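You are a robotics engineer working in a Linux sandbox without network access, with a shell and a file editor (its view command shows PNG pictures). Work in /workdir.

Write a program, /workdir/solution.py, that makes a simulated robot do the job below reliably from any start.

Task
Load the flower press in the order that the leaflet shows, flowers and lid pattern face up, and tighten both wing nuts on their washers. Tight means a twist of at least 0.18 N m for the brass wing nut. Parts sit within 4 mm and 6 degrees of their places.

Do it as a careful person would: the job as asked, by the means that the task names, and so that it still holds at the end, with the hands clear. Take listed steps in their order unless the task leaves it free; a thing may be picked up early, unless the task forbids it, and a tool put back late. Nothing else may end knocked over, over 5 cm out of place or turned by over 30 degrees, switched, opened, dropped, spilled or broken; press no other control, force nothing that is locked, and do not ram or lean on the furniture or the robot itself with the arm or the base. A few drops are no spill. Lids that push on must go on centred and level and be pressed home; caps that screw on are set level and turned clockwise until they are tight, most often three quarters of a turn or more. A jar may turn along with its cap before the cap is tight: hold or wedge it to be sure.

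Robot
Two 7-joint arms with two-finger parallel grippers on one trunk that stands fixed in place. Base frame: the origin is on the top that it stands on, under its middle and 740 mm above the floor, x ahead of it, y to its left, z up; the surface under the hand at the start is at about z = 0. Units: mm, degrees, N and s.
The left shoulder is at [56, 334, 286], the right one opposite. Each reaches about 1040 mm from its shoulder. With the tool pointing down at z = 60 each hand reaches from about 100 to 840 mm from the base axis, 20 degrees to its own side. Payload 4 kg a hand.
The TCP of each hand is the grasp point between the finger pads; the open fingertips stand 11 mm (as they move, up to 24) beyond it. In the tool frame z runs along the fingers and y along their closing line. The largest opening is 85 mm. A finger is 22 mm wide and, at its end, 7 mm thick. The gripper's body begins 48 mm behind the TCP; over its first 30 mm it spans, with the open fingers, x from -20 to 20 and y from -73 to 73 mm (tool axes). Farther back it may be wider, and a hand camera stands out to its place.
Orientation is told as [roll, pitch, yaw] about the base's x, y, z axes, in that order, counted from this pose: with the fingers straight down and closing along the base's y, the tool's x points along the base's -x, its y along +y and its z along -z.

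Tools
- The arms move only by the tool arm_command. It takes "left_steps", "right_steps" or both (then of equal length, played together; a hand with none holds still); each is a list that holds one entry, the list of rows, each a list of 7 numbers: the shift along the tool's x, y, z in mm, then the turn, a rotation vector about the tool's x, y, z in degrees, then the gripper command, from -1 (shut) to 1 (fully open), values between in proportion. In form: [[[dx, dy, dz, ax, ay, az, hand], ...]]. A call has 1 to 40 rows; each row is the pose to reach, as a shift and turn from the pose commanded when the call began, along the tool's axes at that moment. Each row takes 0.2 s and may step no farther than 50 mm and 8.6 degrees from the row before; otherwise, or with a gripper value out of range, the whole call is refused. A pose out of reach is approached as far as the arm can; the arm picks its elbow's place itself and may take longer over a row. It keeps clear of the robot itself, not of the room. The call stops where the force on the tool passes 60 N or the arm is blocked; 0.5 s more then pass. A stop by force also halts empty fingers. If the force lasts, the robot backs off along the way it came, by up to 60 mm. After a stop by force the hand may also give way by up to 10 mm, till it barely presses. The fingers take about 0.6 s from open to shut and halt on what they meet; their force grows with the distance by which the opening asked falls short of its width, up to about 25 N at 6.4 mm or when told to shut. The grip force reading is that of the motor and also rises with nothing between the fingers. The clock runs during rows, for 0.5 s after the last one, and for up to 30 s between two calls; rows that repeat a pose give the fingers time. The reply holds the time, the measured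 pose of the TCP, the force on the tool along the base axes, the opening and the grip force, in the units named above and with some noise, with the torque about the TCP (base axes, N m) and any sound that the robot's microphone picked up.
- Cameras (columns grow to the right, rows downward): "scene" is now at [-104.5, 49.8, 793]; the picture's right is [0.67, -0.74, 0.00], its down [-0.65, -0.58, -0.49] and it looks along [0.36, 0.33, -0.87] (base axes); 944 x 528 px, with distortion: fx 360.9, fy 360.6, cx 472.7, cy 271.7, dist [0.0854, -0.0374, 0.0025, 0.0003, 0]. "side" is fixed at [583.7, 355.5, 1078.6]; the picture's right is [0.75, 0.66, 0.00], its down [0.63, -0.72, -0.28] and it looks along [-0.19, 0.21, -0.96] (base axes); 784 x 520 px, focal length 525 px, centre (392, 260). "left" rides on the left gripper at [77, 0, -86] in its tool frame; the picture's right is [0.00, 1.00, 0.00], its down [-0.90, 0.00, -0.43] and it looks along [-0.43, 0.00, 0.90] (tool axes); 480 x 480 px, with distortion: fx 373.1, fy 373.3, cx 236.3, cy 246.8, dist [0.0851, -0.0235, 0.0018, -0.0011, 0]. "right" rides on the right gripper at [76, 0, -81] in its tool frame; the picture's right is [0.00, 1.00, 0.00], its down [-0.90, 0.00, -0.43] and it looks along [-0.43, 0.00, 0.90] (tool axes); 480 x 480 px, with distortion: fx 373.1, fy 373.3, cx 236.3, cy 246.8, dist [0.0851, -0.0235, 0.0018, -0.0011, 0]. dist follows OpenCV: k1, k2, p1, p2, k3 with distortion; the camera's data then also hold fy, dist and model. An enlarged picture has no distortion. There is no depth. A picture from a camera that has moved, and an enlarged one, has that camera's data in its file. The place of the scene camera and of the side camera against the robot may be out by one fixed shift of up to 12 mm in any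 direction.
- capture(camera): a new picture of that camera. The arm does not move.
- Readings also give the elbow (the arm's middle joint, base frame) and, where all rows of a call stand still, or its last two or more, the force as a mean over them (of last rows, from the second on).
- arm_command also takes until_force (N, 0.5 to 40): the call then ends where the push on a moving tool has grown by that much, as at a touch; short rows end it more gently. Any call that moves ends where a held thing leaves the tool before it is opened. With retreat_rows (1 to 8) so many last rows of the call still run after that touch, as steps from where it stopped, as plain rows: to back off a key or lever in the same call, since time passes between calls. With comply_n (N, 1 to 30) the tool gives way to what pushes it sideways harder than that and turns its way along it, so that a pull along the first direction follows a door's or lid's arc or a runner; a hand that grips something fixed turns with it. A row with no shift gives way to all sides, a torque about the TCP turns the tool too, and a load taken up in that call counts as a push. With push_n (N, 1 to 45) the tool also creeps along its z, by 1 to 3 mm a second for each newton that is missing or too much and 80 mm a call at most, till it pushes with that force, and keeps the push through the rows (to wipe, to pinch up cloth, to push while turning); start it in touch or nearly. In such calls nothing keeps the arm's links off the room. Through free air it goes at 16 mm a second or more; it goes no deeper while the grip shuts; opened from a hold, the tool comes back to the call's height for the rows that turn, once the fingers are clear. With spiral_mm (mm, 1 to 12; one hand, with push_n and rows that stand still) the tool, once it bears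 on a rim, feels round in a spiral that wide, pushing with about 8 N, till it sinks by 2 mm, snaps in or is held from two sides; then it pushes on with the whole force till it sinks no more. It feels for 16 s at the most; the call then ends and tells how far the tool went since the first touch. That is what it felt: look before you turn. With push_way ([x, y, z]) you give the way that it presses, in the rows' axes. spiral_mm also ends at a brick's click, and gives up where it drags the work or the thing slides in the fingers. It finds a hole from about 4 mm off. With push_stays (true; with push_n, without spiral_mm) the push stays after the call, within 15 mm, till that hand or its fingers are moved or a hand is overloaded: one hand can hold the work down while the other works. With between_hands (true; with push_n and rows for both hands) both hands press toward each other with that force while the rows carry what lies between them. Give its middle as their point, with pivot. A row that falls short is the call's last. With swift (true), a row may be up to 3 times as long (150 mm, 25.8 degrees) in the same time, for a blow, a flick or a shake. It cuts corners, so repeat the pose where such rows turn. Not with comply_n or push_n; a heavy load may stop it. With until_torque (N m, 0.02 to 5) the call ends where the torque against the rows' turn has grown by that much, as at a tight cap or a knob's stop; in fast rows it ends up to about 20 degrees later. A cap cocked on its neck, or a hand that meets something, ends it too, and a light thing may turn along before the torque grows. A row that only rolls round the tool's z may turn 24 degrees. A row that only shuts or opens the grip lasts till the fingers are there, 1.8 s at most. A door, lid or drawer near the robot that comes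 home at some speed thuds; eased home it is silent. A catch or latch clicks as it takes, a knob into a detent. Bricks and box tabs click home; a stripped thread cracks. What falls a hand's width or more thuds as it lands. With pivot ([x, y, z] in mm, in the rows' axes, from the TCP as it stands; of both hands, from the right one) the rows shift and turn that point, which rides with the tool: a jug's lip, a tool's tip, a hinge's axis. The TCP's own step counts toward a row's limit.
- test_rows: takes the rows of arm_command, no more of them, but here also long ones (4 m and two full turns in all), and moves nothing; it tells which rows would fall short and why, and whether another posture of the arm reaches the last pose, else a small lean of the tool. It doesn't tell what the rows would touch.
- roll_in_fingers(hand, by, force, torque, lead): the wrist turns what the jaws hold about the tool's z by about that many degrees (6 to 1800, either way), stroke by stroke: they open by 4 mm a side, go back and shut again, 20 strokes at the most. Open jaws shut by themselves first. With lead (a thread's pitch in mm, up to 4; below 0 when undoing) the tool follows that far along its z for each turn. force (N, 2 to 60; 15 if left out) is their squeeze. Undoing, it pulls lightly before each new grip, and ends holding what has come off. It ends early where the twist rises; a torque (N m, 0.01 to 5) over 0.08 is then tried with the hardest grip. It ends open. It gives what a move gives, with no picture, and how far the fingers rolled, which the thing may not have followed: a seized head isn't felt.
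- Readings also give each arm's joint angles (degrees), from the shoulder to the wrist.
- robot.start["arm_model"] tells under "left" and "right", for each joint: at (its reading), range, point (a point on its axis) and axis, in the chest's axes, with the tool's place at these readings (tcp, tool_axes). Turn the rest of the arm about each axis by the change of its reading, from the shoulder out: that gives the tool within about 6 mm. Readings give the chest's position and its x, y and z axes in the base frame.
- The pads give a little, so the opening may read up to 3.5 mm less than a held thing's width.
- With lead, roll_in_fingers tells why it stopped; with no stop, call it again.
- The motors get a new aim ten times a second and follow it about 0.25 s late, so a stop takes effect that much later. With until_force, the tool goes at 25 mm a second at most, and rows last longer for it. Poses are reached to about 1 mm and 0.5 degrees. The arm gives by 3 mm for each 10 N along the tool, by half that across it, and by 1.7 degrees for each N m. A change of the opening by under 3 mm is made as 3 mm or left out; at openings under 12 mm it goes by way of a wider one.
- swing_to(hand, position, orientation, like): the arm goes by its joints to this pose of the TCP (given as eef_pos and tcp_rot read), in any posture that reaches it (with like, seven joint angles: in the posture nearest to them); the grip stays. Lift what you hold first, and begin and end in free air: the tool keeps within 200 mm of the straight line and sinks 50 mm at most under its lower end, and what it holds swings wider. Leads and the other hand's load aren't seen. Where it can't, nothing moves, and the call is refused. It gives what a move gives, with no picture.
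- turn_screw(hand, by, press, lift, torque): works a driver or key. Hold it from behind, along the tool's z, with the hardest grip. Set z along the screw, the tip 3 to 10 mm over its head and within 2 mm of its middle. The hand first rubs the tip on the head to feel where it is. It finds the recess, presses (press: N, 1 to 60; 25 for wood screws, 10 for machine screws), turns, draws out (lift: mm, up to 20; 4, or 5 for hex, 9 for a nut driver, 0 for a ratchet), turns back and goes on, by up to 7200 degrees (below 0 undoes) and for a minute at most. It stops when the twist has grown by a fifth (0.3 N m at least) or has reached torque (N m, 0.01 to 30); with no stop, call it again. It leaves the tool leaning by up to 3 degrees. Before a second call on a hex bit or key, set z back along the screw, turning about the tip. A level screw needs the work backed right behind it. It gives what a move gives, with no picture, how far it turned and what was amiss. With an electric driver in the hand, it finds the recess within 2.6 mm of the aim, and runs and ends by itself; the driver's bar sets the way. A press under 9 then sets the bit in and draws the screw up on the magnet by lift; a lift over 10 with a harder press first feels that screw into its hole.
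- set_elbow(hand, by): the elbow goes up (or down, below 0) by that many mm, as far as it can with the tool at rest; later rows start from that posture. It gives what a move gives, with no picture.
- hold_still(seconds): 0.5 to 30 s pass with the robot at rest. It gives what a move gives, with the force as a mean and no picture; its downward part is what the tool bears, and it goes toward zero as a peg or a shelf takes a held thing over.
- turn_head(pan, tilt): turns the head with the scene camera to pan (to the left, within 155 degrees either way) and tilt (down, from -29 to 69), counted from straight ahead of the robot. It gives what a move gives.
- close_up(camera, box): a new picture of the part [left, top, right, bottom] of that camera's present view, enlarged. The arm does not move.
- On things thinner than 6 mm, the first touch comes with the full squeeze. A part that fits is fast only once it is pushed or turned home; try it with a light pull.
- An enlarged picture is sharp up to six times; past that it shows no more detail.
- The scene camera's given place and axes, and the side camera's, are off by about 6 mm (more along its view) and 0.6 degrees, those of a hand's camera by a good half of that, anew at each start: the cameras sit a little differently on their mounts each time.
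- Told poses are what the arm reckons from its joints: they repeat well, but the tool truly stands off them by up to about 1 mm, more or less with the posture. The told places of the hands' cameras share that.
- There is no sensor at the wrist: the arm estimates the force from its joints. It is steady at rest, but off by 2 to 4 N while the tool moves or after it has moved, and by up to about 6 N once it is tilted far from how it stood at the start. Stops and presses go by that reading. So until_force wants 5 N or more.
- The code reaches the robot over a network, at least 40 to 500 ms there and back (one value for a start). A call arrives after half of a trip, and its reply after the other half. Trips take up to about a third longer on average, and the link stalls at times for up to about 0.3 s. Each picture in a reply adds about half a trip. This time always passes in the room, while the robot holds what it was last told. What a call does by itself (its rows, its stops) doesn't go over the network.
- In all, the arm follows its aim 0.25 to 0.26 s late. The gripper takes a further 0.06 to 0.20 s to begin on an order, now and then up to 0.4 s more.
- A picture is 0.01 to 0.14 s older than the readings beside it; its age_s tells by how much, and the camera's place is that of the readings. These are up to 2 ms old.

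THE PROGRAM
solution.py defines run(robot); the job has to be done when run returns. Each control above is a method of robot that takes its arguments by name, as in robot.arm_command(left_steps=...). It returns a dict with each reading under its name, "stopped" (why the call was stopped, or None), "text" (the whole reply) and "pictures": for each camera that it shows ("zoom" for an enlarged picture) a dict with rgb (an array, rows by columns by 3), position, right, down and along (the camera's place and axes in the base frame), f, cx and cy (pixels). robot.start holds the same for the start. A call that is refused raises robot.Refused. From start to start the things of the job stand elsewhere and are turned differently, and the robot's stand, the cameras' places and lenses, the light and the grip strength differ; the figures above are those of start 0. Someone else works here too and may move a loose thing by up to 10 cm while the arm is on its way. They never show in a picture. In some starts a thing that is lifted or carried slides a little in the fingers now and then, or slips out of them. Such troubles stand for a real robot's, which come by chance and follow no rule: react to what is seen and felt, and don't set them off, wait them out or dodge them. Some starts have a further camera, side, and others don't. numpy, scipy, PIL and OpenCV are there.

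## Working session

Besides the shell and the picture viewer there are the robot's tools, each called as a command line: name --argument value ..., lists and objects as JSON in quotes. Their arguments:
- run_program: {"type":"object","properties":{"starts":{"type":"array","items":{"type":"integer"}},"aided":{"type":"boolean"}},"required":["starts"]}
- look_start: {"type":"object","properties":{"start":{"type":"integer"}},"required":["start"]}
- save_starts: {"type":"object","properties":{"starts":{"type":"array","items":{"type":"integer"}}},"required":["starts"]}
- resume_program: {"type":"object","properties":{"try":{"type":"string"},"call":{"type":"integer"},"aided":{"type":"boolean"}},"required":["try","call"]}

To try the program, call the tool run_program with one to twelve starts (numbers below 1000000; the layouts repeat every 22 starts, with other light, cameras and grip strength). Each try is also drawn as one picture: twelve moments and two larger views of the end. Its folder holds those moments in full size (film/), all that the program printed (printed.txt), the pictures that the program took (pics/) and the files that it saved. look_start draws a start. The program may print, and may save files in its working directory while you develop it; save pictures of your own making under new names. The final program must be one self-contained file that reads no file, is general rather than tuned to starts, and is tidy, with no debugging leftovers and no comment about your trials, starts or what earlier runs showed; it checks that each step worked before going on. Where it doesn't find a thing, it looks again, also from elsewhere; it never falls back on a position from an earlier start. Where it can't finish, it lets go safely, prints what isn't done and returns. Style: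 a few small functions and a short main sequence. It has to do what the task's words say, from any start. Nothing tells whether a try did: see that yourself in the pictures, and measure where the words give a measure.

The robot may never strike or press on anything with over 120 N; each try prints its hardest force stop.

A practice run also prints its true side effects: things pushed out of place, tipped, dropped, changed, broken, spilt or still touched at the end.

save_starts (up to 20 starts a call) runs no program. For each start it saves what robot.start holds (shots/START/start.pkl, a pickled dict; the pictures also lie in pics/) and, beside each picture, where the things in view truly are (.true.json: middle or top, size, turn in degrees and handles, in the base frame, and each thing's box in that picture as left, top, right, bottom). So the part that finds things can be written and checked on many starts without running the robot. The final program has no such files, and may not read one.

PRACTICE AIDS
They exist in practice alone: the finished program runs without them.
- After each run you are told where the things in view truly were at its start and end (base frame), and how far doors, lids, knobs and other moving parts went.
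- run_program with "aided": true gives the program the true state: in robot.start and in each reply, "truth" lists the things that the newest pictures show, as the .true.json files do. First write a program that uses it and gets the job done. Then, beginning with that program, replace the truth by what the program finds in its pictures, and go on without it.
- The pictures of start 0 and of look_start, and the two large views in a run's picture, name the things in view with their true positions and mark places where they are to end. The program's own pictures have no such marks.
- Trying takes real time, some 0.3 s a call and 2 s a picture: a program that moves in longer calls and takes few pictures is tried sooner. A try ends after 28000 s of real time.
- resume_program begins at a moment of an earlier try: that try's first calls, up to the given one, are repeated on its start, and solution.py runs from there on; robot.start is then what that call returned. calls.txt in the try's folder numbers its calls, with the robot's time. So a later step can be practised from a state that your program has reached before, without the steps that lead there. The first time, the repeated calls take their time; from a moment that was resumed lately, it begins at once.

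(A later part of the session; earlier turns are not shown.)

```bash
cd /workdir; cat src/c_boards.py src/d_bench.py
```

```text
# The base and the layers

def rounded(length, width, radius=4.0):
    """The outline of a board's top face."""
    arc = ring(radius, count=12)
    signs = [(1, 1), (-1, 1), (-1, -1), (1, -1)]
    return np.vstack([arc[np.arange(3 * k, 3 * k + 4) % 12] + [x * (length / 2 - radius), y * (width / 2 - radius), 0]
                      for k, (x, y) in enumerate(signs)])


LENGTH, WIDTH, HOLE, RACK, BASE, BOLT_TOP = 176.0, 54.0, 73.0, 12.0, 16.0, 65.0
DECK_LENGTH, DECK_WIDTH, DECK, RIB = 190.0, 44.0, 8.0, 15.0
THICKNESS = {'card': 4.4, 'daisy': 3.0, 'fern': 3.0, 'viola': 3.0, 'lid': 10.0}
LEAFLET_ORDER = ['card', 'daisy', 'card', 'fern', 'card', 'viola', 'card', 'lid']
ENDS = [('first', -1), ('second', 1)]
FACE = block(range(-88, 89, 8), range(-24, 25, 8), [0])
BOARD = Shape([rounded(LENGTH, WIDTH)], pitch=2.0)
LAYER = Shape([rounded(LENGTH, WIDTH), ring(4, (HOLE, 0, 0)), ring(4, (-HOLE, 0, 0))], pitch=1.0)
FLOWER = ring(1, count=36) * np.tile([10.4, 10.2, 9.6, 8.7, 9.6, 10.2], 6)[:, None]
PATTERN = Shape([rounded(105, 34.4, 7)] + [FLOWER + [x, 0, 0] for x in (-27.5, 0, 27.5)], pitch=2.0)
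LID = Shape(BOARD.lines + PATTERN.lines, pitch=2.0)


def bolt(height):
    """What stands out of a bolt, down to this far under its flat tip."""
    return Shape([ring(2)], [np.vstack([ring(3, UP * -height), ring(3, UP * -1), ring(2)])], pitch=0.3)


BOLT_END = bolt(3)


def find_rectangles(view, height, length=LENGTH, width=WIDTH, grain=2.0):
    """Level rectangles of this size in the picture, the best first."""
    centre = view.middle(height)
    half = min(0.95 * norm(centre - view.eye), 440)
    _, _, colours, shows = view.plan(Pose(centre), (half, half), grain / 2)
    size = (len(shows) // 2, len(shows) // 2)
    colours = cv2.resize(np.sqrt(colours), size, interpolation=cv2.INTER_AREA)
    shows = cv2.erode(cv2.resize(shows.astype(np.float32), size), np.ones((3, 3)))
    slopes = [cv2.Sobel(colours, cv2.CV_32F, *order) / 8 for order in ((1, 0), (0, 1))]
    long, short = round(length / grain / 2), round(width / grain / 2)
    best, best_yaw = np.zeros(size, np.float32), np.zeros(size, np.float32)
    for yaw in np.arange(0, 180, 2.5):
        cos, sin = np.float32(np.cos(np.radians(yaw))), np.float32(np.sin(np.radians(yaw)))
        along, across = (norm(slopes[0] * a + slopes[1] * b, axis=2) for a, b in ((cos, sin), (-sin, cos)))
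        twist = cv2.getRotationMatrix2D((size[0] / 2, size[0] / 2), yaw, 1)
        sides = []
        for edge, window, offset, axis in ((across - 2 * along, (2 * long - 4, 1), short, 0),
                                           (along - 2 * across, (1, 2 * short - 4), long, 1)):
            edge = cv2.warpAffine(np.clip(edge / 0.25, 0, 1) * shows, twist, size)
            edge = cv2.blur(edge, window, borderType=cv2.BORDER_CONSTANT)
            sides += [np.roll(edge, offset, axis), np.roll(edge, -offset, axis)]
        score = np.sqrt(sides[0] * sides[1] + 1e-6) * (0.2 + 0.4 * (sides[2] + sides[3]))
        score = cv2.warpAffine(score, twist, size, flags=cv2.WARP_INVERSE_MAP | cv2.INTER_LINEAR)
        best_yaw[score > best] = yaw
        best = np.maximum(best, score)
    peaks = np.argwhere((best == ndimage.maximum_filter(best, int(40 / grain))) & (best > 0.3))
    peaks = sorted(peaks, key=lambda peak: -best[tuple(peak)])[:14]
    return [Pose(centre + [(col + 0.25) * grain - half, (row + 0.25) * grain - half, 0], spin(best_yaw[row, col]))
            for row, col in peaks]


def kind_of(view, pose):
    """Which layer lies at this pose, told by its colour and its picture."""
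    x, y, colours, shows = view.plan(pose, (86, 24))
    logs = np.log(colours + 8)
    border, middle = shows & ((np.abs(y) > 21) | (np.abs(x) > 80)), shows & (np.abs(x) < 50) & (np.abs(y) < 12)
    if middle.sum() < 1500 or border.sum() < 300:
        return None
    ground = np.median(logs[border], axis=0)
    red, green, blue = (logs[middle] - ground).T
    if np.percentile(blue - green, 80) > 0.25:
        return 'viola'
    if np.percentile(green - (red + blue) / 2, 80) > 0.12:
        return 'fern'
    if ground[2] - ground[0] > -0.18:
        return 'daisy' if np.percentile(red - blue, 98) > 0.25 else None
    ink = np.median([darkness(view, pose, along, 6, 13.5) for along in (-27, 0, 27)])
    return 'lid' if ink + refine([view], PATTERN, pose, (1, 1, 0, 0, 0, 0.5), 2, 0.8).support > 0.8 else 'card'


def is_covered(view, pose):
    """Whether something of another colour lies across a board."""
    x, y, colours, _ = view.plan(pose, (86, 24))
    hue = np.log((colours[..., 2] + 8) / (colours[..., 0] + 8))
    return np.ptp([np.median(hue[(np.abs(y) > 20) & (np.abs(x - along) < 12)]) for along in range(-72, 73, 24)]) > 0.31


def darkness(view, pose, along, inner, outer):
    """How much darker a board is on a small circle than on a larger one round it, in each colour."""
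    rings = [np.log(view.pixels(view.project(pose.at(ring(radius, (along, 0, 0))))) + 8) for radius in (outer, inner)]
    return np.median(rings[0], axis=0) - np.median(rings[1], axis=0)


def has_holes(view, pose):
    """Whether both holes show dark, as they do where no bolt fills them."""
    return min(darkness(view, pose, along, 1.5, 8).mean() for along in (-HOLE, HOLE)) > 0.4


def boards_in(view, height):
    """The boards that lie at about this height in a picture."""
    rough = [refine([view], BOARD, pose, (6, 6, 6, 0, 0, 4), 5, 1.2) for pose in find_rectangles(view, height)]
    fitted = [refine([view], BOARD, pose, (2, 2, 3, 2, 2, 1), 3, 0.8) for pose in rough if pose.support > 0.6]
    return [pose for pose in fitted if pose.support > 0.86 and pose.seen > 0.8 and pose.tilt < 20 and -3 < pose.place[2] < BOLT_TOP]


def leaning_boards(view, point):
    """Rough poses of the boards that lie round a point in a picture, level or leaning on something."""
    boards = []
    for height, tilts in ((4, [(0, 0)]), (18, [(0, 0), (30, 0), (0, 16)]), (28, [(48, 0), (62, 0)]), (50, [(0, 0), (12, 0), (0, 16)])):
        tilts = sorted({(way * roll, way * pitch, 0) for roll, pitch in tilts for way in (-1, 1)})
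        for first in range(0, 180, 30):
            poses = [Pose([*point[:2], height], spin(yaw) @ turn(tilt)) for yaw in range(first, first + 30, 5) for tilt in tilts]
            boards += seek(view, BOARD, poses, 140, 2.5)[:3]
    boards = sorted(boards, key=lambda pose: -pose.support)[:28]
    boards = [refine([view], BOARD, pose, (8, 8, 15, 15, 10, 5) if pose.place[2] > 4 else (6, 6, 0, 0, 0, 4), 7, 1.5) for pose in boards]
    return [pose for pose in boards if pose.support > 0.55]


def layers_in(views, rough):
    """Those of these rough poses that fit a layer in all the pictures, each with its kind."""
    def frontal(pose):
        return max(views, key=lambda view: pose.axes[:, 2] @ (view.eye - pose.place) / norm(view.eye - pose.place))

    boards = [refine(views, BOARD, pose, (8, 8, 15, 15, 10, 5), 6, 1.2) for pose in rough]
    boards = [refine(views, LAYER, pose, (3, 3, 6, 6, 6, 2), 2, 0.7) for pose in boards if pose.support > 0.5]
    boards = [pose for pose in boards if pose.support > 0.62 and pose.seen > 0.7 and -4 < pose.place[2] < BOLT_TOP + 20]
    boards = [pose for pose in boards if pose.tilt > 35 and pose.support > 0.7
              or min(norm(darkness(frontal(pose), pose, along, 2, 7)) for along in (-HOLE, HOLE)) > 0.2]
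    best = [pose for pose in boards if pose is max((other for other in boards if other.gap_to(pose) < 12), key=lambda other: other.support)]
    return [(kind_of(frontal(pose), pose), pose) for pose in best]


def bolt_tip(hand, view, guess, radius=6.0):
    """The flat tip of a bolt near this pose, found in an enlarged picture."""
    close = hand.enlarge(view, guess.place, radius + 10)
    tip = locate(close, BOLT_END, [guess], radius, 0.15, (0.5, 0.5, 0, 0, 0, 0))
    if tip.support < 0.7:
        save(close, 'tipbad', guess=(guess.place, guess.axes))
    return tip


def bolts_in(hand, view, guess):
    """The press as its two bolts show it, their known spacing giving the height; None if they are not there."""
    tips = [bolt_tip(hand, view, guess @ Pose([x, 0, BOLT_TOP])) for x in (-HOLE, HOLE)]
    line = tips[1].place - tips[0].place
    middle = view.eye + (tips[0].place + line / 2 - view.eye) * 2 * HOLE / norm(line)
    press = Pose(middle - UP * BOLT_TOP, spin(bearing(line)))
    log('bolts', ps(press), [round(tip.support, 2) for tip in tips], round(norm(line), 2))
    return press if min(tip.support for tip in tips) > 0.6 and abs(norm(line) - 2 * HOLE) < 5 else None


# Keeping track of the work

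class Bench:
    """What is known of the work, and the looks that keep it up to date."""

    def __init__(self, hand):
        self.hand, self.press, self.top = hand, None, BASE
        self.layers, self.stacks, self.misses = [], [], []
        self.deck, self.posts = Pose([-999, 0, DECK]), {end: (9, BOLT_TOP + 2) for _, end in ENDS}
        self.held, self.load, self.way_back, self.left_at = None, None, None, None

    @property
    def lidded(self):
        return self.top > BASE + sum(THICKNESS[kind] for kind in LEAFLET_ORDER[:-1]) + 1

    def bolt(self, end, height=BOLT_TOP):
        return self.press @ Pose([end * HOLE, 0, height])

    def clearance(self, points):
        """How far the nearest of these points stays beside the press."""
        return norm(np.maximum(np.abs(self.press.inverse().at(points))[..., :2] - [LENGTH / 2, WIDTH / 2], 0), axis=-1).min()

    def intrusion(self, points):
        """How deep the worst of these points goes into the table, the washers' block, the press or what stands on it."""
        x, y, _ = np.abs(self.deck.inverse().at(points)).T
        rib_or_peg = (np.abs(x - 25) < 5) | (np.hypot(x - 71, y) < 5)
        heights = np.where(rib_or_peg, RIB, DECK) * (x < DECK_LENGTH / 2) * (y < DECK_WIDTH / 2)
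        x, y, _ = self.press.inverse().at(points).T
        heights[(np.abs(x) < LENGTH / 2 + 2) & (np.abs(y) < WIDTH / 2 + 2)] = self.top
        for end, (radius, height) in self.posts.items():
            heights[np.hypot(x - end * HOLE, y) < radius] = height
        return (heights - points[:, 2]).max()

    def missed_with(self, grip):
        """How often a grip like this has failed."""
        return sum(grip.gap_to(miss) < 25 and abs(grip.axes[:, 1] @ miss.axes[:, 1]) > 0.8 for miss in self.misses)

    def merit(self, pose):
        """How well a pose suits the arm and keeps wrist and camera off the leaflet, which stands behind the washers' block."""
        behind = -(self.deck.inverse() @ pose).at([[0, 0, 0], [0, 0, -WRIST], self.hand.camera.place])[:, 1]
        return min(self.hand.ease(pose), 12) - max(behind.max() - behind[0] - 20, 0) / 12 - max(behind.max() - 90, 0)

    def look(self):
        view = self.hand.look()
        if self.held:
            view.hide((view.tool @ self.held).at(self.load))
        return view

    def look_at(self, point, distance, earlier=()):
        """Look down at a point with little turning of the hand, but not from behind the press or as in earlier pictures."""
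        hand, yaw = self.hand, angles_of(self.hand.aim.axes)[0]
        turns = sorted(((k, lean) for k in range(-180, 180, 20) for lean in (10, 0, 22, -12, 35)),
                       key=lambda turn: abs(turn[0]) + 5 * abs(turn[1] - 8))

        def worth(stance):
            sight = (stance.at(hand.camera.place) - point) / distance
            known = any(norm(sight - (view.eye - point) / norm(view.eye - point)) < 0.25 for view in earlier)
            hidden = self.press and 0 < self.clearance(point) < 40 and self.clearance(point + 40 * sight) < self.clearance(point)
            return min(hand.ease(stance), 20) - 30 * known - 15 * bool(hidden)

        stance = max((hand.stance(point, attitude(yaw + k, lean), distance) for k, lean in turns), key=worth)
        hand.travel(stance, stance.place[2])
        return self.look()

    def take_in(self, view):
        """Note the loose layers that a picture shows, and the boards that may be the press."""
        for pose in boards_in(view, BASE) + (boards_in(view, self.top) if self.top > BASE + 10 else []):
            self.layers = [(kind, known) for kind, known in self.layers if known.gap_to(pose) > 25]
            shaft = bolt(BOLT_TOP - self.top)
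            shafts = np.mean([refine([view], shaft, pose @ Pose([x, 0, BOLT_TOP - self.top]), (1, 1, 0, 0, 0, 0), 1.5, 0.7).support
                              for x in (-HOLE, HOLE)])
            holed = has_holes(view, pose)
            log('  board', kind_of(view, pose), ps(pose), round(shafts, 2), holed)
            if holed and not (self.press and self.press.gap_to(pose) < 4):
                self.layers.append((kind_of(view, pose), pose))
            if abs(pose.place[2] - self.top) < 15 and (shafts > (0.65 if holed else 0.4) or self.lidded):
                self.stacks.append(Pose([*pose.place[:2], 0], spin(pose.yaw), shafts))

    def survey(self, found, near=None):
        """Look over the arm's side of the table, first round a likely place, until the thing is found."""
        expect(not self.held, 'the press is not where it was')
        hand = self.hand
        spots = [hand.shoulder * [1, 1, 0] + spin(hand.sign * angle) @ [radius, 0, 15]
                 for angle, radius in ((25, 520), (55, 300), (-5, 520), (45, 680), (80, 450), (15, 720), (20, 280))]
        for spot, distance in ([] if near is None else [(near, 420)]) + [(spot, 480) for spot in spots]:
            result = found(self.look_at(spot, distance))
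            if result:
                return result
        raise Trouble('not all that is needed can be seen')

    def press_in(self, view, guess):
        """The press near this pose, by its bolts or, once that is on, by its lid; None if it is not there."""
        if self.lidded:
            poses = [guess @ Pose(UP * self.top, spin(yaw)) for yaw in range(-14, 15, 2)]
            lid = locate(view, LID, poses, 30, 1.0, (2, 2, 0, 0, 0, 2))
            log('top', ps(lid))
            return lid + UP * -self.top if lid.support > 0.75 else None
        press, board = self.hand.mount.any() and bolts_in(self.hand, view, guess), Pose(UP)
        if press:
            return press
        for shift in ((0, 0, 0), (0, 12, 0), (0, -12, 0), (14, 0, 0), (-14, 0, 0)):
            if board.support < 0.88:
                fit = refine([view], BOARD, guess @ Pose(shift + UP * self.top), (8, 8, 6, 0, 0, 3), 10, 0.8)
                board = max(board, fit, key=lambda pose: pose.support)
        log('top', ps(board))
        guess = board.lifted_to(board.place[2] - BASE if self.top == BASE else 0)
        return bolts_in(self.hand, view, guess) if board.support > 0.6 else None

    def measure_press(self, guess):
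        """Look at the press past both sides of the fingers; tell the picture if it is there."""
        hand, back = self.hand, Pose([-30, 0, -80])
        yaw = 90 * np.sign(wrap(angles_of(hand.aim.axes)[0] - guess.yaw) + 1e-6)
        hand.travel(hand.clear(hand.easiest(guess @ Pose(UP * BOLT_TOP, attitude(yaw + flip)) @ back for flip in (0, 180))))
        view = self.look()
        press = self.press_in(view, guess)
        if not press:
            return None
        turned_round = self.press and abs(wrap(press.yaw - self.press.yaw)) > 90
        self.press = press.turned(UP * 180) if turned_round else press
        self.layers = [(kind, known) for kind, known in self.layers if known.gap_to(press) > 4]
        return view

    def find_press(self):
        """Measure the press where it was, or search for it; tell the last picture of it."""
        def found(view):
            self.stacks = []
            self.take_in(view)
            guesses = sorted(self.stacks, key=lambda pose: -pose.support)
            return next(filter(None, map(self.measure_press, guesses)), None)

        return self.press and self.measure_press(self.press) or self.survey(found, self.press and self.press.place)

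    def calibrate(self):
        """Find how the camera sits on its mount by looking at the bolts from several sides."""
        self.find_press()
        hand, views, goals = self.hand, [], []
        stances = [self.press @ Pose(UP * BOLT_TOP, attitude(yaw, lean)) @ Pose([0, 0, -back]) for yaw, lean, back in
                   ((0, 0, 50), (0, -15, 130), (90, 20, 110), (180, 0, 50), (180, 15, 130), (270, -10, 110))]
        ends = block([-HOLE, HOLE], [0], [BOLT_TOP])
        for stance in sorted((pose for pose in stances if hand.ease(pose) > 0), key=lambda pose: hand.wrist_angles(pose)[1]):
            hand.travel(stance)
            view = hand.look()
            press = self.press_in(view, self.press)
            if press:
                views.append(view)
                goals.append(view.project(press.at(ends)))
        expect(len(views) > 3, 'the press is not where it was')

        def misfit(values):
            points = Pose([*values[6:8], 0], spin(values[8])).at(ends)
            for view in views:
                view.correct(values[:6])
            errors = [(view.project(points) - goal).ravel() * 2 for view, goal in zip(views, goals)]
            return np.concatenate(errors + [values[:6] / [3, 3, 3, 0.5, 0.5, 0.5]])

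        fit = optimize.least_squares(misfit, [*hand.mount, *self.press.place[:2], self.press.yaw], loss='soft_l1')
        log('mount', fit.x, 'misfit', np.abs(fit.fun).mean(), np.abs(fit.fun).max(), len(views))
        expect(np.abs(fit.fun).max() < 6, 'the press has moved between the looks')
        hand.mount, self.press = fit.x[:6], Pose([*fit.x[6:8], 0], spin(fit.x[8]))

    def pinch(self, thing, corners, grip, width, slack, lifted=None, gaps=(0,)):
        """Close the open fingers on a thing and lift it a little; they may bear on something this far above the grip."""
        hand = self.hand
        tips = grip.at(block([-11, 11], [-width / 2, width / 2], [finger_length(width)]))
        grip = grip + UP * np.clip(self.intrusion(tips) - 1.8, 0, 6)
        self.misses.append(grip)
        expect(not hand.move(grip @ Pose([0, 0, -22]), until_force=15), 'the hand met something on its way to the part')
        if hand.feel(hand.trimmed(grip)):
            say(hand, 'touched')
            expect(hand.now.place[2] - grip.place[2] < slack, 'the fingers met something beside the part')
            hand.move(hand.aim + UP * (finger_length(width) - finger_length(hand.gap)) / 5)
        say(hand, 'at grip')
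        for gap in gaps:
            hand.grip(gap)
        say(hand, 'gripped')
        self.held, self.load, self.way_back = hand.now.inverse() @ thing, corners, hand.aim + UP
        hand.burden = self.held.at(corners)
        expect(self.holds(), 'the fingers closed on nothing')
        hand.move(lifted @ self.held.inverse() if lifted else hand.aim + UP * 14, step=7)
        expect(self.holds(), 'the part has slipped out of the fingers')
        self.misses.pop()

    def holds(self):
        return self.hand.burden.any() and self.hand.gap > self.hand.aim_gap + 2

    def make_room(self, points):
        """Drag the press by a bare bolt away from these points beside it, if there is bare table for it; tell whether it was."""
        if not 0 < self.clearance(points.mean(0)) or self.clearance(points) > 30:
            return False
        hand, view, opening = self.hand, self.look_at(self.press.place, 420), self.hand.aim_gap
        clutter = view.clutter(self.press.at(block([-91, 91], [-30, 30], [0, self.top])))
        ground = self.press.at(block(range(-96, 97, 4), range(-36, 37, 4), [2]))
        grips = [self.bolt(end, BOLT_TOP - 9.5) @ Pose([0, 0, finger_length(6)], attitude(yaw))
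                 for end, (radius, _) in self.posts.items() if radius < 10 for yaw in range(0, 360, 90)]

        def worth(shift):
            crowding = view.pixels(view.project(ground + shift), clutter).sum() - view.pixels(view.project(ground), clutter).sum()
            return min(self.clearance(points - shift), 42) - max(crowding, 0) / 6 - norm(shift) / 10

        shift = max((spin(yaw) @ self.press.axes[:, 0] * way for yaw in range(0, 360, 15) for way in range(20, 90, 15)), key=worth)
        log('room', shift @ self.press.axes, round(worth(shift)), round(self.clearance(points)), round(self.clearance(points - shift)))
        if worth(shift) < self.clearance(points) + 5:
            return False
        grip = max(grips, key=lambda grip: min(self.merit(grip), self.merit(grip + shift)) - grip.gap_to(Pose(points.mean(0))) / 100)
        hand.grip(20)
        hand.travel(grip + UP * 20)
        if not hand.feel(grip):
            hand.grip(0)
            say(hand, 'on bolt')
            hand.feel(grip + shift, 12)
            say(hand, 'dragged')
            self.press, self.misses = self.press + (hand.aim.place - grip.place) * [1, 1, 0], []
            hand.grip(20)
        hand.move(hand.aim + UP * 30)
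        hand.grip(opening)
        return bool(self.find_press())

    def measure_held(self, view, shape, freedom, grain):
        """Find how the held thing sits in the fingers, allowing for a slide or a swing about their closing line."""
        expect(self.holds(), 'the part has slipped out of the fingers')
        pads, best = Pose([0, 0, finger_length(self.hand.gap) - 4]), Pose(UP)
        for slide, pitch in ((slide, pitch) for slide in (0, 1, -1) for pitch in (0, 7, -7, 15, -15, 25, -25)):
            guess = view.tool @ pads @ Pose([slide * 20 * grain, 0, 0], turn([0, pitch, 0])) @ pads.inverse() @ self.held
            pose = refine([view], shape, guess, freedom, 16 * grain, 1.5 * grain)
            pose = refine([view], shape, pose, np.array(freedom) / 2, 4 * grain, grain)
            best = max(best, pose, key=lambda fit: fit.support * (fit.seen > 0.2))
            if best.support > 0.85:
                break
        log('held', ps(self.held.inverse() @ view.tool.inverse() @ best)[:-11], round(best.support, 2), round(best.seen, 2), self.hand.gap, slide, pitch)
        if best.support <= 0.85:
            save(view, 'heldbad', guess=_pl(view.tool @ self.held))
        expect(best.support > 0.7, 'the part sits badly in the fingers')
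        self.held = view.tool.inverse() @ best

    def release(self, gap):
        self.hand.grip(gap)
        self.hand.burden = NOTHING
        if self.held:
            self.held, self.left_at = None, (self.hand.now @ self.held).place

    def recover(self):
        """Put back what the fingers hold, rise clear of the work, and then look for the press anew."""
        hand, laden = self.hand, self.holds()
        with contextlib.suppress(Trouble, hand.robot.Refused):
            if laden:
                hand.travel(self.way_back + UP * 30)
                hand.feel(self.way_back)
        self.release(hand.gap + 12 if hand.aim_gap < 20 else hand.aim_gap)
        hand.move(hand.aim.lifted_to(max(hand.aim.place[2], 140)))
        if laden:
            self.find_press()
```

```bash
cd /workdir; cat src/e_layers.py src/z_main.py; cat dev/x11.py dev/dbg.py
```

```text
# Loading the layers

OPENING = WIDTH + 14
ROUND_LAYER = gripper_points(WIDTH, OPENING)


def edge_grip(layer, thickness, lean, flip, shift):
    """The tool's pose that holds a layer by its long edges, this far from their middle."""
    dip = max(thickness + 1.5, 6.3) - 6 * abs(np.sin(np.radians(lean)))
    return layer @ Pose([shift, 0, -dip], attitude(flip, lean)) @ Pose([0, 0, -finger_length(WIDTH)])


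def best_grip(bench, layer, thickness):
    """How well the arm can take a layer and bring it to the press, and with which lean, flip and shift."""
    hand, seat = bench.hand, bench.press + UP * (bench.top + thickness)

    def ease(grip):
        return min(hand.ease(grip), hand.ease(grip.lifted_to(max(grip.place[2], 105))))

    def worth(lean, flip, shift):
        grip = edge_grip(layer, thickness, lean, flip, shift)
        at_press = max(ease(edge_grip(seat, thickness, lean, flip + 90 - 90 * way, shift * way)) for way in (-1, 1))
        cramp = np.clip(bench.intrusion(grip.at(ROUND_LAYER)) - 3.5, 0, 8)
        return min(ease(grip), at_press, 16) + ease(grip) / 1000 - abs(lean) / 10 - abs(shift) / 3 - 8 * cramp - 30 * bench.missed_with(grip)

    choices = [(lean, flip, shift) for lean in range(-36, 37, 6) for flip in (0, 180) for shift in range(-60, 61, 20)]
    return max((worth(*choice), choice) for choice in choices)


def is_seated(bench, board, top):
    """Whether a board lies in line with the press, and no higher than this."""
    in_line = board.gap_to(bench.press) < 6 and abs(wrap(board.yaw - bench.press.yaw, 180)) < 5
    return in_line and board.tilt < 3 and board.place[2] < bench.press.place[2] + top + 2.2


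def strayness(bench, kind, layer):
    """How unlike those on the racks a layer lies."""
    return min(abs(layer.place[2] - RACK - THICKNESS[kind]) + layer.tilt, 8) + 8 * (bench.clearance(layer.at(FACE)) < 13)


def fallen_layer(bench, kind):
    """The layer that has left the fingers, as it shows from several sides, with the last picture; None if it does not."""
    spot, views, rough = np.append(bench.left_at[:2], RACK + 8), [], []
    for _ in range(4):
        views.append(bench.look_at(spot, 380, views))
        rough += leaning_boards(views[-1], spot)
        boards = [pose for k, pose in layers_in(views[-2:], rough * (len(views) > 1)) if k == kind and not is_seated(bench, pose, BASE)]
        save(views[-1], 'fallen', spot=spot, kind=kind, top=bench.top, press=_pl(bench.press), boards=[_pl(b) for b in boards], n=len(views))
        layer = max(boards, key=lambda pose: strayness(bench, kind, pose) - pose.gap_to(Pose(spot)) / 30 + 30 * pose.support, default=None)
        if layer and strayness(bench, kind, layer) > 5:
            break
    log('fallen', layer and ps(bench.press.inverse() @ layer), layer and round(layer.support, 2), len(boards), len(views))
    return layer, views[-1]


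def best_shove(bench, view, layer):
    """Where the shut fingers come down behind a layer's edge, and the shift that brings it out onto the bare table."""
    hand, level = bench.hand, Pose(layer.place, spin(layer.yaw)).lifted_to(max(layer.at(BOARD.lines[0])[:, 2].min() - 5, 0))
    clutter, area = view.clutter(layer.at(block([-91, 91], [-30, 30], [0, -5]))), level.at(FACE)

    def worth(shove):
        start, shift = shove
        swept = np.vstack([area + shift, start.at(block([-10, 0, 10], [-7, 0, 7], [finger_length(0)]))])
        cramp = max(bench.intrusion((start + shift * k).at(gripper_points(0, 0))) for k in (0, 0.5, 1))
        jam = bench.intrusion(area + shift + UP * 3) - bench.intrusion(area + UP * 3)
        return (min(hand.ease(start), hand.ease(start + shift), 8) * 5 + min(bench.clearance(level.place + shift), 80)
                + (level + shift).gap_to(bench.press) / 5 - view.pixels(view.project(swept), clutter).sum()
                - 200 * (cramp > 1) - 100 * (jam > 3) - 60 * bench.missed_with(start))

    pushes = [((101 * way, across), (-65 * way, 0)) for way in (-1, 1) for across in (0, -15, 15)]
    pushes += [((along, 40 * way), (0, -45 * way)) for way in (-1, 1) for along in (0, -35, 35, -75, 75)]
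    shoves = [(level @ Pose([*behind, abs(lean) / 5], attitude(bearing(shift) + flip, lean)) @ Pose([0, 0, -finger_length(0)]),
               level.axes[:, :2] @ shift) for behind, shift in pushes for flip in (-90, 90) for lean in (0, 15, -15, 30, -30)]
    return max(shoves, key=worth)


def shove_layer(bench, view, layer):
    """Push a layer gently along the table with the fingers shut."""
    hand, (start, shift) = bench.hand, best_shove(bench, view, layer)
    log('shove', ps(bench.press.inverse() @ start), shift @ bench.press.axes)
    bench.misses, bench.left_at = [start], layer.place + shift / 2
    hand.grip(0)
    hand.travel(start + UP * 30)
    if hand.feel(hand.trimmed(start)):
        hand.move(hand.aim + UP)
    say(hand, 'behind it')
    hand.feel(hand.aim + shift, 10)
    say(hand, 'shoved')
    hand.move(hand.aim + (UP * 50 - shift / 8), step=10)
    hand.grip(OPENING)


def freed_layer(bench, kind):
    """The layer that has left the fingers, lying clear of the stack's sides and so that they get round it; None if it does not show."""
    for _ in range(5):
        layer, view = fallen_layer(bench, kind)
        if not layer or is_seated(bench, layer, bench.top + THICKNESS[kind]):
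            break
        bench.left_at, outline = layer.place, layer.at(block(range(-88, 89, 4), [-27, 0, 27], [0]))
        grip = edge_grip(layer, THICKNESS[kind], *best_grip(bench, layer, THICKNESS[kind])[1])
        stuck = bench.intrusion(grip.at(ROUND_LAYER)) > 6 or len(bench.misses) > 2
        rubs = any(point[2] < bench.top - 2 and bench.clearance(point) < 4 for point in outline)
        log('cramp', round(bench.intrusion(grip.at(ROUND_LAYER)), 1), len(bench.misses), rubs)
        if (stuck or rubs) and bench.make_room(outline):
            continue
        if not stuck:
            break
        shove_layer(bench, view, layer)
    return layer


def racked_layer(bench, kind):
    """The loose layer of this kind that is easiest to take."""
    def found(view):
        bench.take_in(view)
        return kind in dict(bench.layers)

    if kind not in dict(bench.layers):
        bench.survey(found)
    layer = max((pose for k, pose in bench.layers if k == kind), key=lambda pose: best_grip(bench, pose, THICKNESS[kind]))
    if bench.left_at is None and strayness(bench, kind, layer) > 7.9:
        bench.left_at = layer.place
        raise Trouble(f'the {kind} layer does not lie on a rack')
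    return layer


def take_layer(bench, kind, fallen):
    """Measure the layer that has fallen, or else one from the racks, from close by and take it up level by its long edges."""
    hand, thickness, last = bench.hand, THICKNESS[kind], fallen or racked_layer(bench, kind)
    bench.layers = [(k, known) for k, known in bench.layers if k != kind or known.gap_to(last) > 25]
    _, choice = best_grip(bench, last, thickness)
    hand.travel(edge_grip(last, thickness, *choice) @ Pose([0, 0, -110]))
    view = hand.look()
    layer = refine([view], LAYER, last, (8, 8, 6, 4 * bool(fallen), 4 * bool(fallen), 4), 9)
    layer = refine([view], LAYER, layer, (2, 2, 3, 2, 2, 1), 2, 0.5)
    log('layer', kind, ps(layer), kind_of(view, layer), choice)
    if not (layer.support > 0.7 and kind_of(view, layer) == kind and (fallen or has_holes(view, layer))):
        save(view, 'layerbad', guess=_pl(last))
        bench.take_in(view)
        raise Trouble(f'the {kind} layer is not where it was')
    level, corners = Pose(layer.place, spin(layer.yaw)), block([-90, 90], [-29, 29], [0, -thickness])
    layer = layer if layer.tilt > 2 else level
    lifted = level.lifted_to(layer.at(corners)[:, 2].max() + 14)
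    bench.pinch(layer, corners, edge_grip(layer, thickness, *choice), WIDTH, thickness - 1, lifted)
    check_layer(bench)


def check_layer(bench):
    """Measure how the layer sits in the fingers; tell the picture."""
    view = bench.hand.look()
    bench.measure_held(view, LAYER, (5, 1.5, 3, 1.5, 4, 1.5), 0.4)
    return view


def thread_layer(bench, thickness):
    """Lower the held layer over both bolts and let it go on the stack."""
    hand = bench.hand

    def tool_at(height, flip):
        return bench.press @ Pose([0, 0, height + thickness], spin(flip)) @ bench.held.inverse()

    bench.find_press()
    flip = max((0, 180), key=lambda flip: min(hand.ease(tool_at(z, flip)) for z in (bench.top, BOLT_TOP + 15)))
    hand.travel(tool_at(BOLT_TOP + 15, flip))
    check_layer(bench)
    hand.sink(tool_at(BOLT_TOP + 2, flip))
    entered = hand.trimmed(tool_at(BOLT_TOP - thickness - 7, flip))
    touched = hand.feel(entered) and hand.feel(entered)
    say(hand, 'entered')
    view = check_layer(bench)
    layer = bench.press.inverse() @ view.tool @ bench.held
    log('through', ps(layer)[:-11])
    holes = layer.at(block([-HOLE, HOLE], [0], [-thickness]))
    expect(not touched and holes[:, 2].max() < BOLT_TOP - 2.5, 'the layer caught on a bolt')
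    near = max(bench.bolt(-1), bench.bolt(1), key=lambda tip: -norm(view.project(tip.place) - [240, 225]))
    tip = bolt_tip(hand, view, near, 3.0)
    log('tip', (tip.place - near.place) @ bench.press.axes, round(tip.support, 2))
    expect(tip.support > 0.6, 'the bolts have not come through the layer')
    fingertips = bench.held.inverse().at(block([-11, 11], [0], [finger_length(WIDTH)]))
    seat = tool_at(bench.top + 0.7 - min(fingertips[:, 2].min() + thickness, 0), flip)
    hand.feel(hand.trimmed(seat))
    say(hand, 'down')
    expect(bench.holds() and hand.now.place[2] < seat.place[2] + 3, 'the layer does not go down to the stack')
    bench.release(OPENING)


def load_layer(bench, kind):
    """Put a layer on the stack and see that it lies there face up."""
    thickness = THICKNESS[kind]
    bench.hand.grip(OPENING)
    fallen = bench.left_at is not None and freed_layer(bench, kind)
    if not (fallen and is_seated(bench, fallen, bench.top + thickness)):
        take_layer(bench, kind, fallen)
        thread_layer(bench, thickness)
    view, top = bench.find_press(), bench.press + UP * (bench.top + thickness)
    log('ON?', kind, kind_of(view, top), is_covered(view, top))
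    expect(kind_of(view, top) == kind and not is_covered(view, top), 'the layer does not lie on the stack')
    bench.top += thickness


# The job

def achieve(bench, step, tries=9):
    """Try a step until it works, letting go safely whenever it does not; tell whether it has."""
    bench.left_at, bench.misses = None, []
    for _ in range(tries):
        try:
            step()
            return True
        except (Trouble, bench.hand.robot.Refused) as trouble:
            print(f'Trying again: {trouble}.')
            log('TROUBLE', trouble, bench.hand.reply['time'], bench.hand.reply['stopped'])
            with contextlib.suppress(Trouble, bench.hand.robot.Refused):
                bench.recover()
    return False


def steps_of_job(bench):
    steps = [('find the press', bench.calibrate)]
    steps += [(f'load layer {k + 1} ({kind})', partial(load_layer, bench, kind)) for k, kind in enumerate(LEAFLET_ORDER)]
    steps += [(f'fit the {name} washer', partial(fit_washer, bench, end)) for name, end in ENDS]
    for name, end in ENDS:
        steps += [(f'set on the {name} wing nut', partial(fit_nut, bench, end)),
                  (f'tighten the {name} wing nut', partial(tighten_nut, bench, end, []))]
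    return steps


def run(robot):
    side = 'left' if robot.start['pictures']['scene']['along'][1] > 0 else 'right'
    bench = Bench(Hand(robot, side))
    steps = steps_of_job(bench)
    while steps and achieve(bench, steps[0][1]):
        log('DONE', steps[0][0], bench.hand.reply['time'])
        steps.pop(0)
        ck(bench, f'left{len(steps)}')
    bench.hand.move(bench.hand.aim.lifted_to(max(bench.hand.aim.place[2], 220)))
    print('Not done: ' + '; '.join(step[0] for step in steps) if steps else 'The press is loaded and both wing nuts are tight.')
import zlib
class Inj:
    """dev only: lets the held thing fall at a random row of the carry"""
    def __init__(s,robot):
        s.r=robot; s.count=None; s.rng=np.random.default_rng(zlib.crc32(robot.start['pictures']['scene']['rgb'].tobytes())+SEED)
    def __getattr__(s,k): return getattr(s.r,k)
    def arm_command(s,**kw):
        key=[k for k in kw if k.endswith('_steps')][0]; rows=kw[key][0]; side=key.split('_')[0]
        if s.count is not None and s.bench.holds() and len(rows)>3 and 'until_force' not in kw:
            if s.count<len(rows)-2:
                k=s.count; s.count=None; g=rows[0][6]; op=min((s.bench.hand.gap+22)/42.5-1,1)
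                rows=rows[:k]+[r[:6]+[op] for r in rows[k:k+2]]
                s.r.arm_command(**{key:[rows]})
                s.r.hold_still(seconds=0.5)
                rep=dict(s.r.arm_command(**{key:[[[0,0,0,0,0,0,g]]]}))
                rep['stopped']='injected: the held thing left the tool'
                log('INJECT',k,rep[side+'_eef_pos'])
                return rep
            s.count-=len(rows)-2
        return s.r.arm_command(**kw)
SEED=0

def run(robot):
    robot=Inj(robot)
    side = 'left' if robot.start['pictures']['scene']['along'][1] > 0 else 'right'
    bench = robot.bench = Bench(Hand(robot, side))
    steps = steps_of_job(bench)
    while steps:
        n=steps[0][0]; R=robot.rng
        robot.count=None
        if 'washer' in n: break
        if 'layer' in n: robot.count=int(R.integers(4,22))
        if not achieve(bench, steps[0][1]): break
        log('DONE', steps[0][0], bench.hand.reply['time'])
        steps.pop(0)
        ck(bench, f'left{len(steps)}')
    robot.count=None
    bench.look_at(bench.press.place,380)


import pickle as _pk
np.set_printoptions(precision=2,suppress=True,linewidth=200)
_N=[0]
def save(view,name,**extra):
    _N[0]+=1
    d={k:v for k,v in view.__dict__.items() if k not in('colour','clear')}
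    d.update(tool=(view.tool.place,view.tool.axes),told=(view.told.place,view.told.axes),**extra)
    _pk.dump(d,open(f'v{_N[0]:03d}_{name}.pkl','wb'))
LOG=open('log.txt','w')
def log(*a):
    print(*a,file=LOG,flush=True)
def ps(p): return f'{p.place} ypr{angles_of(p.axes@DOWNWARD)} s{p.support:.2f}/{p.seen:.2f}'
def say(h,tag):
    log(f"{h.reply['time']:.0f}s",tag,h.now.place,angles_of(h.now.axes).round(1),'err',h.now.place-h.aim.place,'gap',h.gap,'F',h.force,'T',h.torque,'q',h.joints.round().astype(int),(h.reply["stopped"] or "")[:100],"OOR"*("out of reach" in h.reply["text"]))
def _pl(p): return None if p is None else [p.place.tolist(),np.asarray(p.axes).tolist()]
def _up(p): return None if p is None else Pose(p[0],np.array(p[1]))
def ck(b,name):
    h=b.hand
    d=dict(side=h.side,shoulder=h.shoulder.tolist(),mount=h.mount.tolist(),camera=_pl(h.camera),aim=_pl(h.aim),aim_gap=h.aim_gap,time=h.reply['time'],bench={})
    for k,v in b.__dict__.items():
        if isinstance(v,Pose): d['bench'][k]=('P',_pl(v))
        elif isinstance(v,(set,dict)): d['bench'][k]=('V',v)
        elif isinstance(v,np.ndarray): d['bench'][k]=('A',v.tolist())
        elif isinstance(v,(int,float,str,type(None))): d['bench'][k]=('V',float(v) if isinstance(v,float) else v)
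    h.note(h.robot.hold_still(seconds=0.5))
    d['time']=h.reply['time']
    open(f'ck_{name}.txt','w').write(repr(d))
def resume(robot,d):
    h=Hand.__new__(Hand);h.robot=robot;h.side=d['side'];h.sign=1 if h.side=='left' else -1
    h.shoulder=np.array(d['shoulder']);h.burden=np.zeros((1,3));h.mount=np.array(d['mount']);h.camera=_up(d['camera'])
    h.note(robot.hold_still(seconds=0.5));h.aim=_up(d['aim']) or h.now;h.aim_gap=d['aim_gap']
    b=Bench(h)
    for k,(t,v) in d['bench'].items(): setattr(b,k,_up(v) if t=='P' else np.array(v) if t=='A' else v)
    return b
```

```bash
cd /workdir; cat src/f_small.py src/g_washers.py
```

```text
# Seeing the washers and the wing nuts

WASHER_WIDTH, WASHER_THICKNESS = 20.0, 2.0
RIM = ring(WASHER_WIDTH / 2, UP * WASHER_THICKNESS, 48)
WASHER_CORNERS = np.vstack([RIM, RIM * [1, 1, 0]])
WASHER = Shape([RIM, ring(3.4, UP * WASHER_THICKNESS)], [WASHER_CORNERS], pitch=0.5)
DECK_TOP = Shape([rounded(DECK_LENGTH, DECK_WIDTH)], pitch=2.0)

SPAN, HUB_HEIGHT, LEAD_IN, PITCH = 34.0, 10.0, 4.0, 1.0
WING = np.array([(x, y, z) for x, z in ((4.8, 1.7), (12, 4.5), (16.5, 10), (17, 14.9), (15, 18), (11, 18), (4.8, 9))
                 for y in (-1.7, 1.7)])
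HUB = np.vstack([ring(6.95, count=36), ring(6, UP * HUB_HEIGHT, 36)])
NUT = Shape([ring(6, UP * HUB_HEIGHT), ring(3.25, UP * HUB_HEIGHT)], [HUB, WING, WING * [-1, 1, 1]], pitch=0.5)
NUT_CORNERS = np.vstack(NUT.solids)
NUT_MIDDLE = UP * 9
HOVER = Pose([0, 0, -56])
CRAMPED = -20.0


def washer_spots(view):
    """Places where the picture shows a ring of a washer's size, taken to lie as high as the washers' ribs."""
    spots = seek(view, WASHER, [Pose(view.middle(RIB))], 330, 1.0)
    return [spot.place for spot in spots if spot.support > 0.35][:6]


def washer_in(view, point, radius=8.0):
    """The steel washer that lies level or tipped near this point of a surface; its pose is that of its underside."""
    level = locate(view, WASHER, [Pose(point)], radius, 0.4, (2, 2, 0, 0, 0, 0))
    if level.support:
        level = refine([view], WASHER, level, (1, 1, 0, 0, 0, 0), 0.4, 0.2)
    if level.support > 0.75:
        return level
    poses = [Pose(view.slid(point, point[2] + tilt / 6), turn(spin(yaw) @ [tilt, 0, 0])) for yaw in range(0, 360, 45) for tilt in (22, 40)]
    tipped = locate(view, WASHER, poses, radius, 0.4, (2, 2, 0, 12, 12, 0))
    tipped = refine([view], WASHER, tipped, (1, 1, 0, 12, 12, 0), 0.8, 0.2) if tipped.support else tipped
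    return tipped if tipped.support > level.support + 0.08 else level


def brass_spots(view):
    """The middles of nut-sized patches of brass colour, the largest first, taken to lie on the table."""
    centre = view.middle(7)
    x, y, colours, shows = view.plan(Pose(centre), [min(norm(centre - view.eye), 400)] * 2)
    red, green, blue = np.moveaxis(np.log(colours + 6), -1, 0)
    brass = shows & (green - blue > 0.5) & (green - blue > 1.2 * (red - green))
    labels, _ = ndimage.label(ndimage.binary_dilation(brass, iterations=4))
    sizes = np.bincount(labels[brass], minlength=1)
    return [centre + [x[labels == k].mean(), y[labels == k].mean(), 0] for k in np.argsort(-sizes) if 12 < sizes[k] < 900][:8]


def nut_in(view, point, radius=14.0, known=None):
    """The wing nut near this point, lying or standing either way up; its pose is that of its seating face."""
    rough = [known] if known else []
    for tilt, count in ((95, 2), (117, 1), (0, 1), (180, 1)):
        poses = [Pose(point, spin(yaw) @ turn([tilt, 0, 0])) @ Pose(-NUT_MIDDLE) for yaw in np.arange(30) * (12 if tilt % 180 else 6)]
        found = seek(view, NUT, poses, radius + 9 * (tilt > 0), 0.5)[:count]
        rough += found + [pose.turned([-18, 0, 0]) for pose in found[:1] if tilt == 95]
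    fits = [refine([view], NUT, pose, (4, 4, 4, 6, 6, 6), 2.5, 0.4) for pose in rough]
    fits = [refine([view], NUT, pose, (4, 4, 4, 6, 6, 6), 1.0, 0.25) for pose in fits if pose.support > 0.4]
    fits = [pose for pose in fits if abs(pose.at(NUT_MIDDLE)[2] - point[2]) < 18]
    return max(fits + [Pose(point)], key=lambda pose: pose.support * min(pose.seen + 0.4, 1))


def note_deck(bench, view):
    """Note where the washers' block stands if all of it shows; its y axis points away from the leaflet."""
    for rough in find_rectangles(view, DECK, DECK_LENGTH, DECK_WIDTH)[:4]:
        deck = refine([view], DECK_TOP, rough, (4, 4, 0, 0, 0, 3), 5, 0.8)
        if deck.support > 0.88 and deck.seen > 0.9:
            bench.deck = deck.turned(UP * 180 * (deck.inverse().at(bench.press.place)[1] < 0))
            log('deck', ps(deck))


def resting_place(bench, view, spot, height=0.0):
    """The point on a spot's line of sight that lies this far over the lid, a rib, the washers' block or the table."""
    places = (view.slid(spot, level + height) for level in (bench.top, RIB, DECK, 0))
    return next(place for place in places if bench.intrusion(place[None] - UP * height) > -0.1)


def find_part(bench, end, spots_in, part_in, middle, half):
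    """Search for a washer or nut for this bolt; tell its pose and the last picture of it.

    It has to show at one place from two sides, which its likeness on the leaflet does not."""
    def part_at(view, spot):
        place = resting_place(bench, view, spot, middle[2] * 0.7)
        part = part_in(bench.hand.enlarge(view, place, half), place)
        log('part?', place, ps(part))
        return part

    def found(view):
        note_deck(bench, view)
        part = Pose(UP)
        for spot in sorted(spots_in(view), key=bench.clearance):
            if part.support < 0.7 and bench.bolt(-end).gap_to(Pose(view.slid(spot, bench.top + middle[2]))) > 15:
                part = max(part, part_at(view, spot), key=lambda pose: pose.support)
        if part.support < 0.55:
            return None
        view = bench.look_at(part.at(middle), 450, [view])
        note_deck(bench, view)
        again = part_at(view, part.at(middle))
        return (again, view) if again.support > 0.72 and again.gap_to(part) < 11 and again.place[2] < BOLT_TOP + 15 else None

    return bench.survey(found, bench.press.place if bench.left_at is None else np.append(bench.left_at[:2], 10))


def close_look(bench, point, half):
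    """An enlarged picture round a point, less what the press hides of it."""
    close = bench.hand.enlarge(bench.hand.look(), point, half)
    if 0 < bench.clearance(point) < 45:
        along = np.clip(bench.press.inverse().at(point)[0] + np.array([-45, 45]), -89, 89)
        close.hide(bench.press.at(block(along, [-28, 28], [BASE, bench.top + 1])))
    return close


def grip_worth(bench, grip, width, middle, play):
    """How well a grip suits the arm, clears the work within some play, has the part in sight and differs from failed ones."""
    cramp = max(bench.intrusion(grip.at(gripper_points(width, width + 14))) - play, 0)
    hidden = bench.intrusion(np.linspace(middle, (grip @ HOVER).at(bench.hand.camera.place), 30)) > 3
    return bench.merit(grip) - 8 * cramp - 25 * hidden - 14 * bench.missed_with(grip)


def check_part(bench, shape):
    """Measure how a washer or a nut sits in the fingers; tell the picture."""
    view = bench.hand.look()
    close = bench.hand.enlarge(view, (view.tool @ bench.held).at(bench.load.mean(0)), 23)
    bench.measure_held(close, shape, (2, 2, 2, 5, 5, 5), 0.18)
    return view


def put_on_bolt(bench, end, shape, depth):
    """Lower the held washer or nut over a bolt, to this far under its tip, and let it go."""
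    hand = bench.hand
    tip, axes = bench.bolt(end), spin((hand.aim @ bench.held).yaw)

    def tool_at(height):
        return Pose(tip.place + UP * height, axes) @ bench.held.inverse()

    axes = max((spin(yaw) @ axes for yaw in sorted(range(-180, 180, 30), key=abs)),
               key=lambda turned: bench.merit(Pose(tip.place, turned) @ bench.held.inverse()))
    for nudge in (0, 0, 0.9, -0.9):
        yaw, lean, _ = angles_of(tool_at(0).axes)
        hand.travel(tool_at(28) + spin(yaw)[:, 0] * lean / 1.8)
        view = check_part(bench, shape)
        tip = bolt_tip(hand, view, bench.bolt(end), 4.0)
        log('tip', tip.place - bench.bolt(end).place, round(tip.support, 2))
        if tip.support < 0.6:
            bench.find_press()
            tip = bench.bolt(end)
            continue
        tip = tip + hand.aim.axes[:, 0] * nudge
        hand.sink(tool_at(2))
        hand.feel(hand.trimmed(tool_at(-depth)), 6)
        say(hand, 'lowered')
        check_part(bench, shape)
        part = hand.now @ bench.held
        log('part', part.place - tip.place, round(part.tilt, 1))
        if part.place[2] < tip.place[2] - 2 and part.gap_to(tip) < 2:
            return bench.release(hand.gap + 12)
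    raise Trouble('the part does not go over the bolt')


# Fitting the washers

def rim_grip(washer, yaw, lean):
    """A grip on a washer's rim: upright and well under it, or leaning, so that the fingertips' corners get down to it."""
    corner = [-1.5, 0, -1.8 - 2.2 * (washer.tilt > 10)] if lean else [11, 0, -4]
    return Pose(washer.place, spin(yaw)) @ Pose(corner, attitude(0, lean)) @ Pose([11, 0, -finger_length(WASHER_WIDTH)])


def best_rim_grip(bench, washer, nuts):
    """The worth, yaw and lean of the plainest grip: upright only across the rib under a washer, and along a level diameter."""
    def worth(yaw, lean):
        grip = rim_grip(washer, yaw, lean)
        points = grip.at(gripper_points(WASHER_WIDTH, WASHER_WIDTH + 12))
        crowding = sum(max(21 - norm(points - nut, axis=1).min(), 0) for nut in nuts)
        return grip_worth(bench, grip, WASHER_WIDTH, washer.at(UP * 2), 2) - 5 * crowding - lean / 2

    tipped = washer.tilt > 10
    yaws = bearing(washer.axes[:, 2]) + np.array([0, 180]) if tipped else bench.deck.yaw + np.arange(0, 360, 15)
    choices = [(yaw, lean) for yaw in yaws for lean in (32, 46, 61)]
    choices += [(bench.deck.yaw + across, 0) for across in (90, 270) if not tipped and abs(washer.place[2] - RIB) < 1]
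    return max((worth(*choice), *choice) for choice in choices)


def take_washer(bench, end):
    """Find a washer, measure it from close by and take it by its rim."""
    bench.hand.grip(WASHER_WIDTH + 12)
    washer, view = find_part(bench, end, washer_spots, washer_in, UP * 0, 22)
    nuts = brass_spots(view)
    if best_rim_grip(bench, washer, nuts)[0] < CRAMPED:
        bench.make_room(washer.at(RIM))
    for _ in range(2):
        _, yaw, lean = best_rim_grip(bench, washer, nuts)
        bench.hand.travel(rim_grip(washer, yaw, lean) @ HOVER)
        close = close_look(bench, washer.place, 22)
        washer = washer_in(close, resting_place(bench, close, washer.place), 10)
        log('washer', ps(washer), 'grip', round(_), round(wrap(yaw - bench.deck.yaw)), lean, 'on deck', bench.deck.inverse().at(washer.place))
        expect(washer.support > 0.7, 'the washer is not where it was')
        if np.allclose(best_rim_grip(bench, washer, nuts)[1:], (yaw, lean), atol=8):
            break
    bench.pinch(washer, WASHER_CORNERS, rim_grip(washer, yaw, lean), WASHER_WIDTH, 3.5, gaps=(22, 19, 16) if lean else (0,))


def fit_washer(bench, end):
    """Put a washer on a bolt and see that it lies flat on the lid."""
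    if bench.left_at is None or not washer_is_on(bench, end):
        take_washer(bench, end)
        check_part(bench, WASHER)
        put_on_bolt(bench, end, WASHER, BOLT_TOP - bench.top - 5)
        expect(washer_is_on(bench, end), 'the washer does not lie round the bolt')


def washer_is_on(bench, end):
    """Whether a washer lies flat on the lid round this bolt."""
    view = bench.find_press()
    seat = bench.bolt(end, bench.top)
    washer = washer_in(bench.hand.enlarge(view, seat.place, 18), seat.place, 4)
    log('WASHER ON?', washer.place - seat.place, round(washer.support, 2))
    return washer.support > 0.6 and washer.tilt < 10 and norm(washer.place - seat.place) < 3
```

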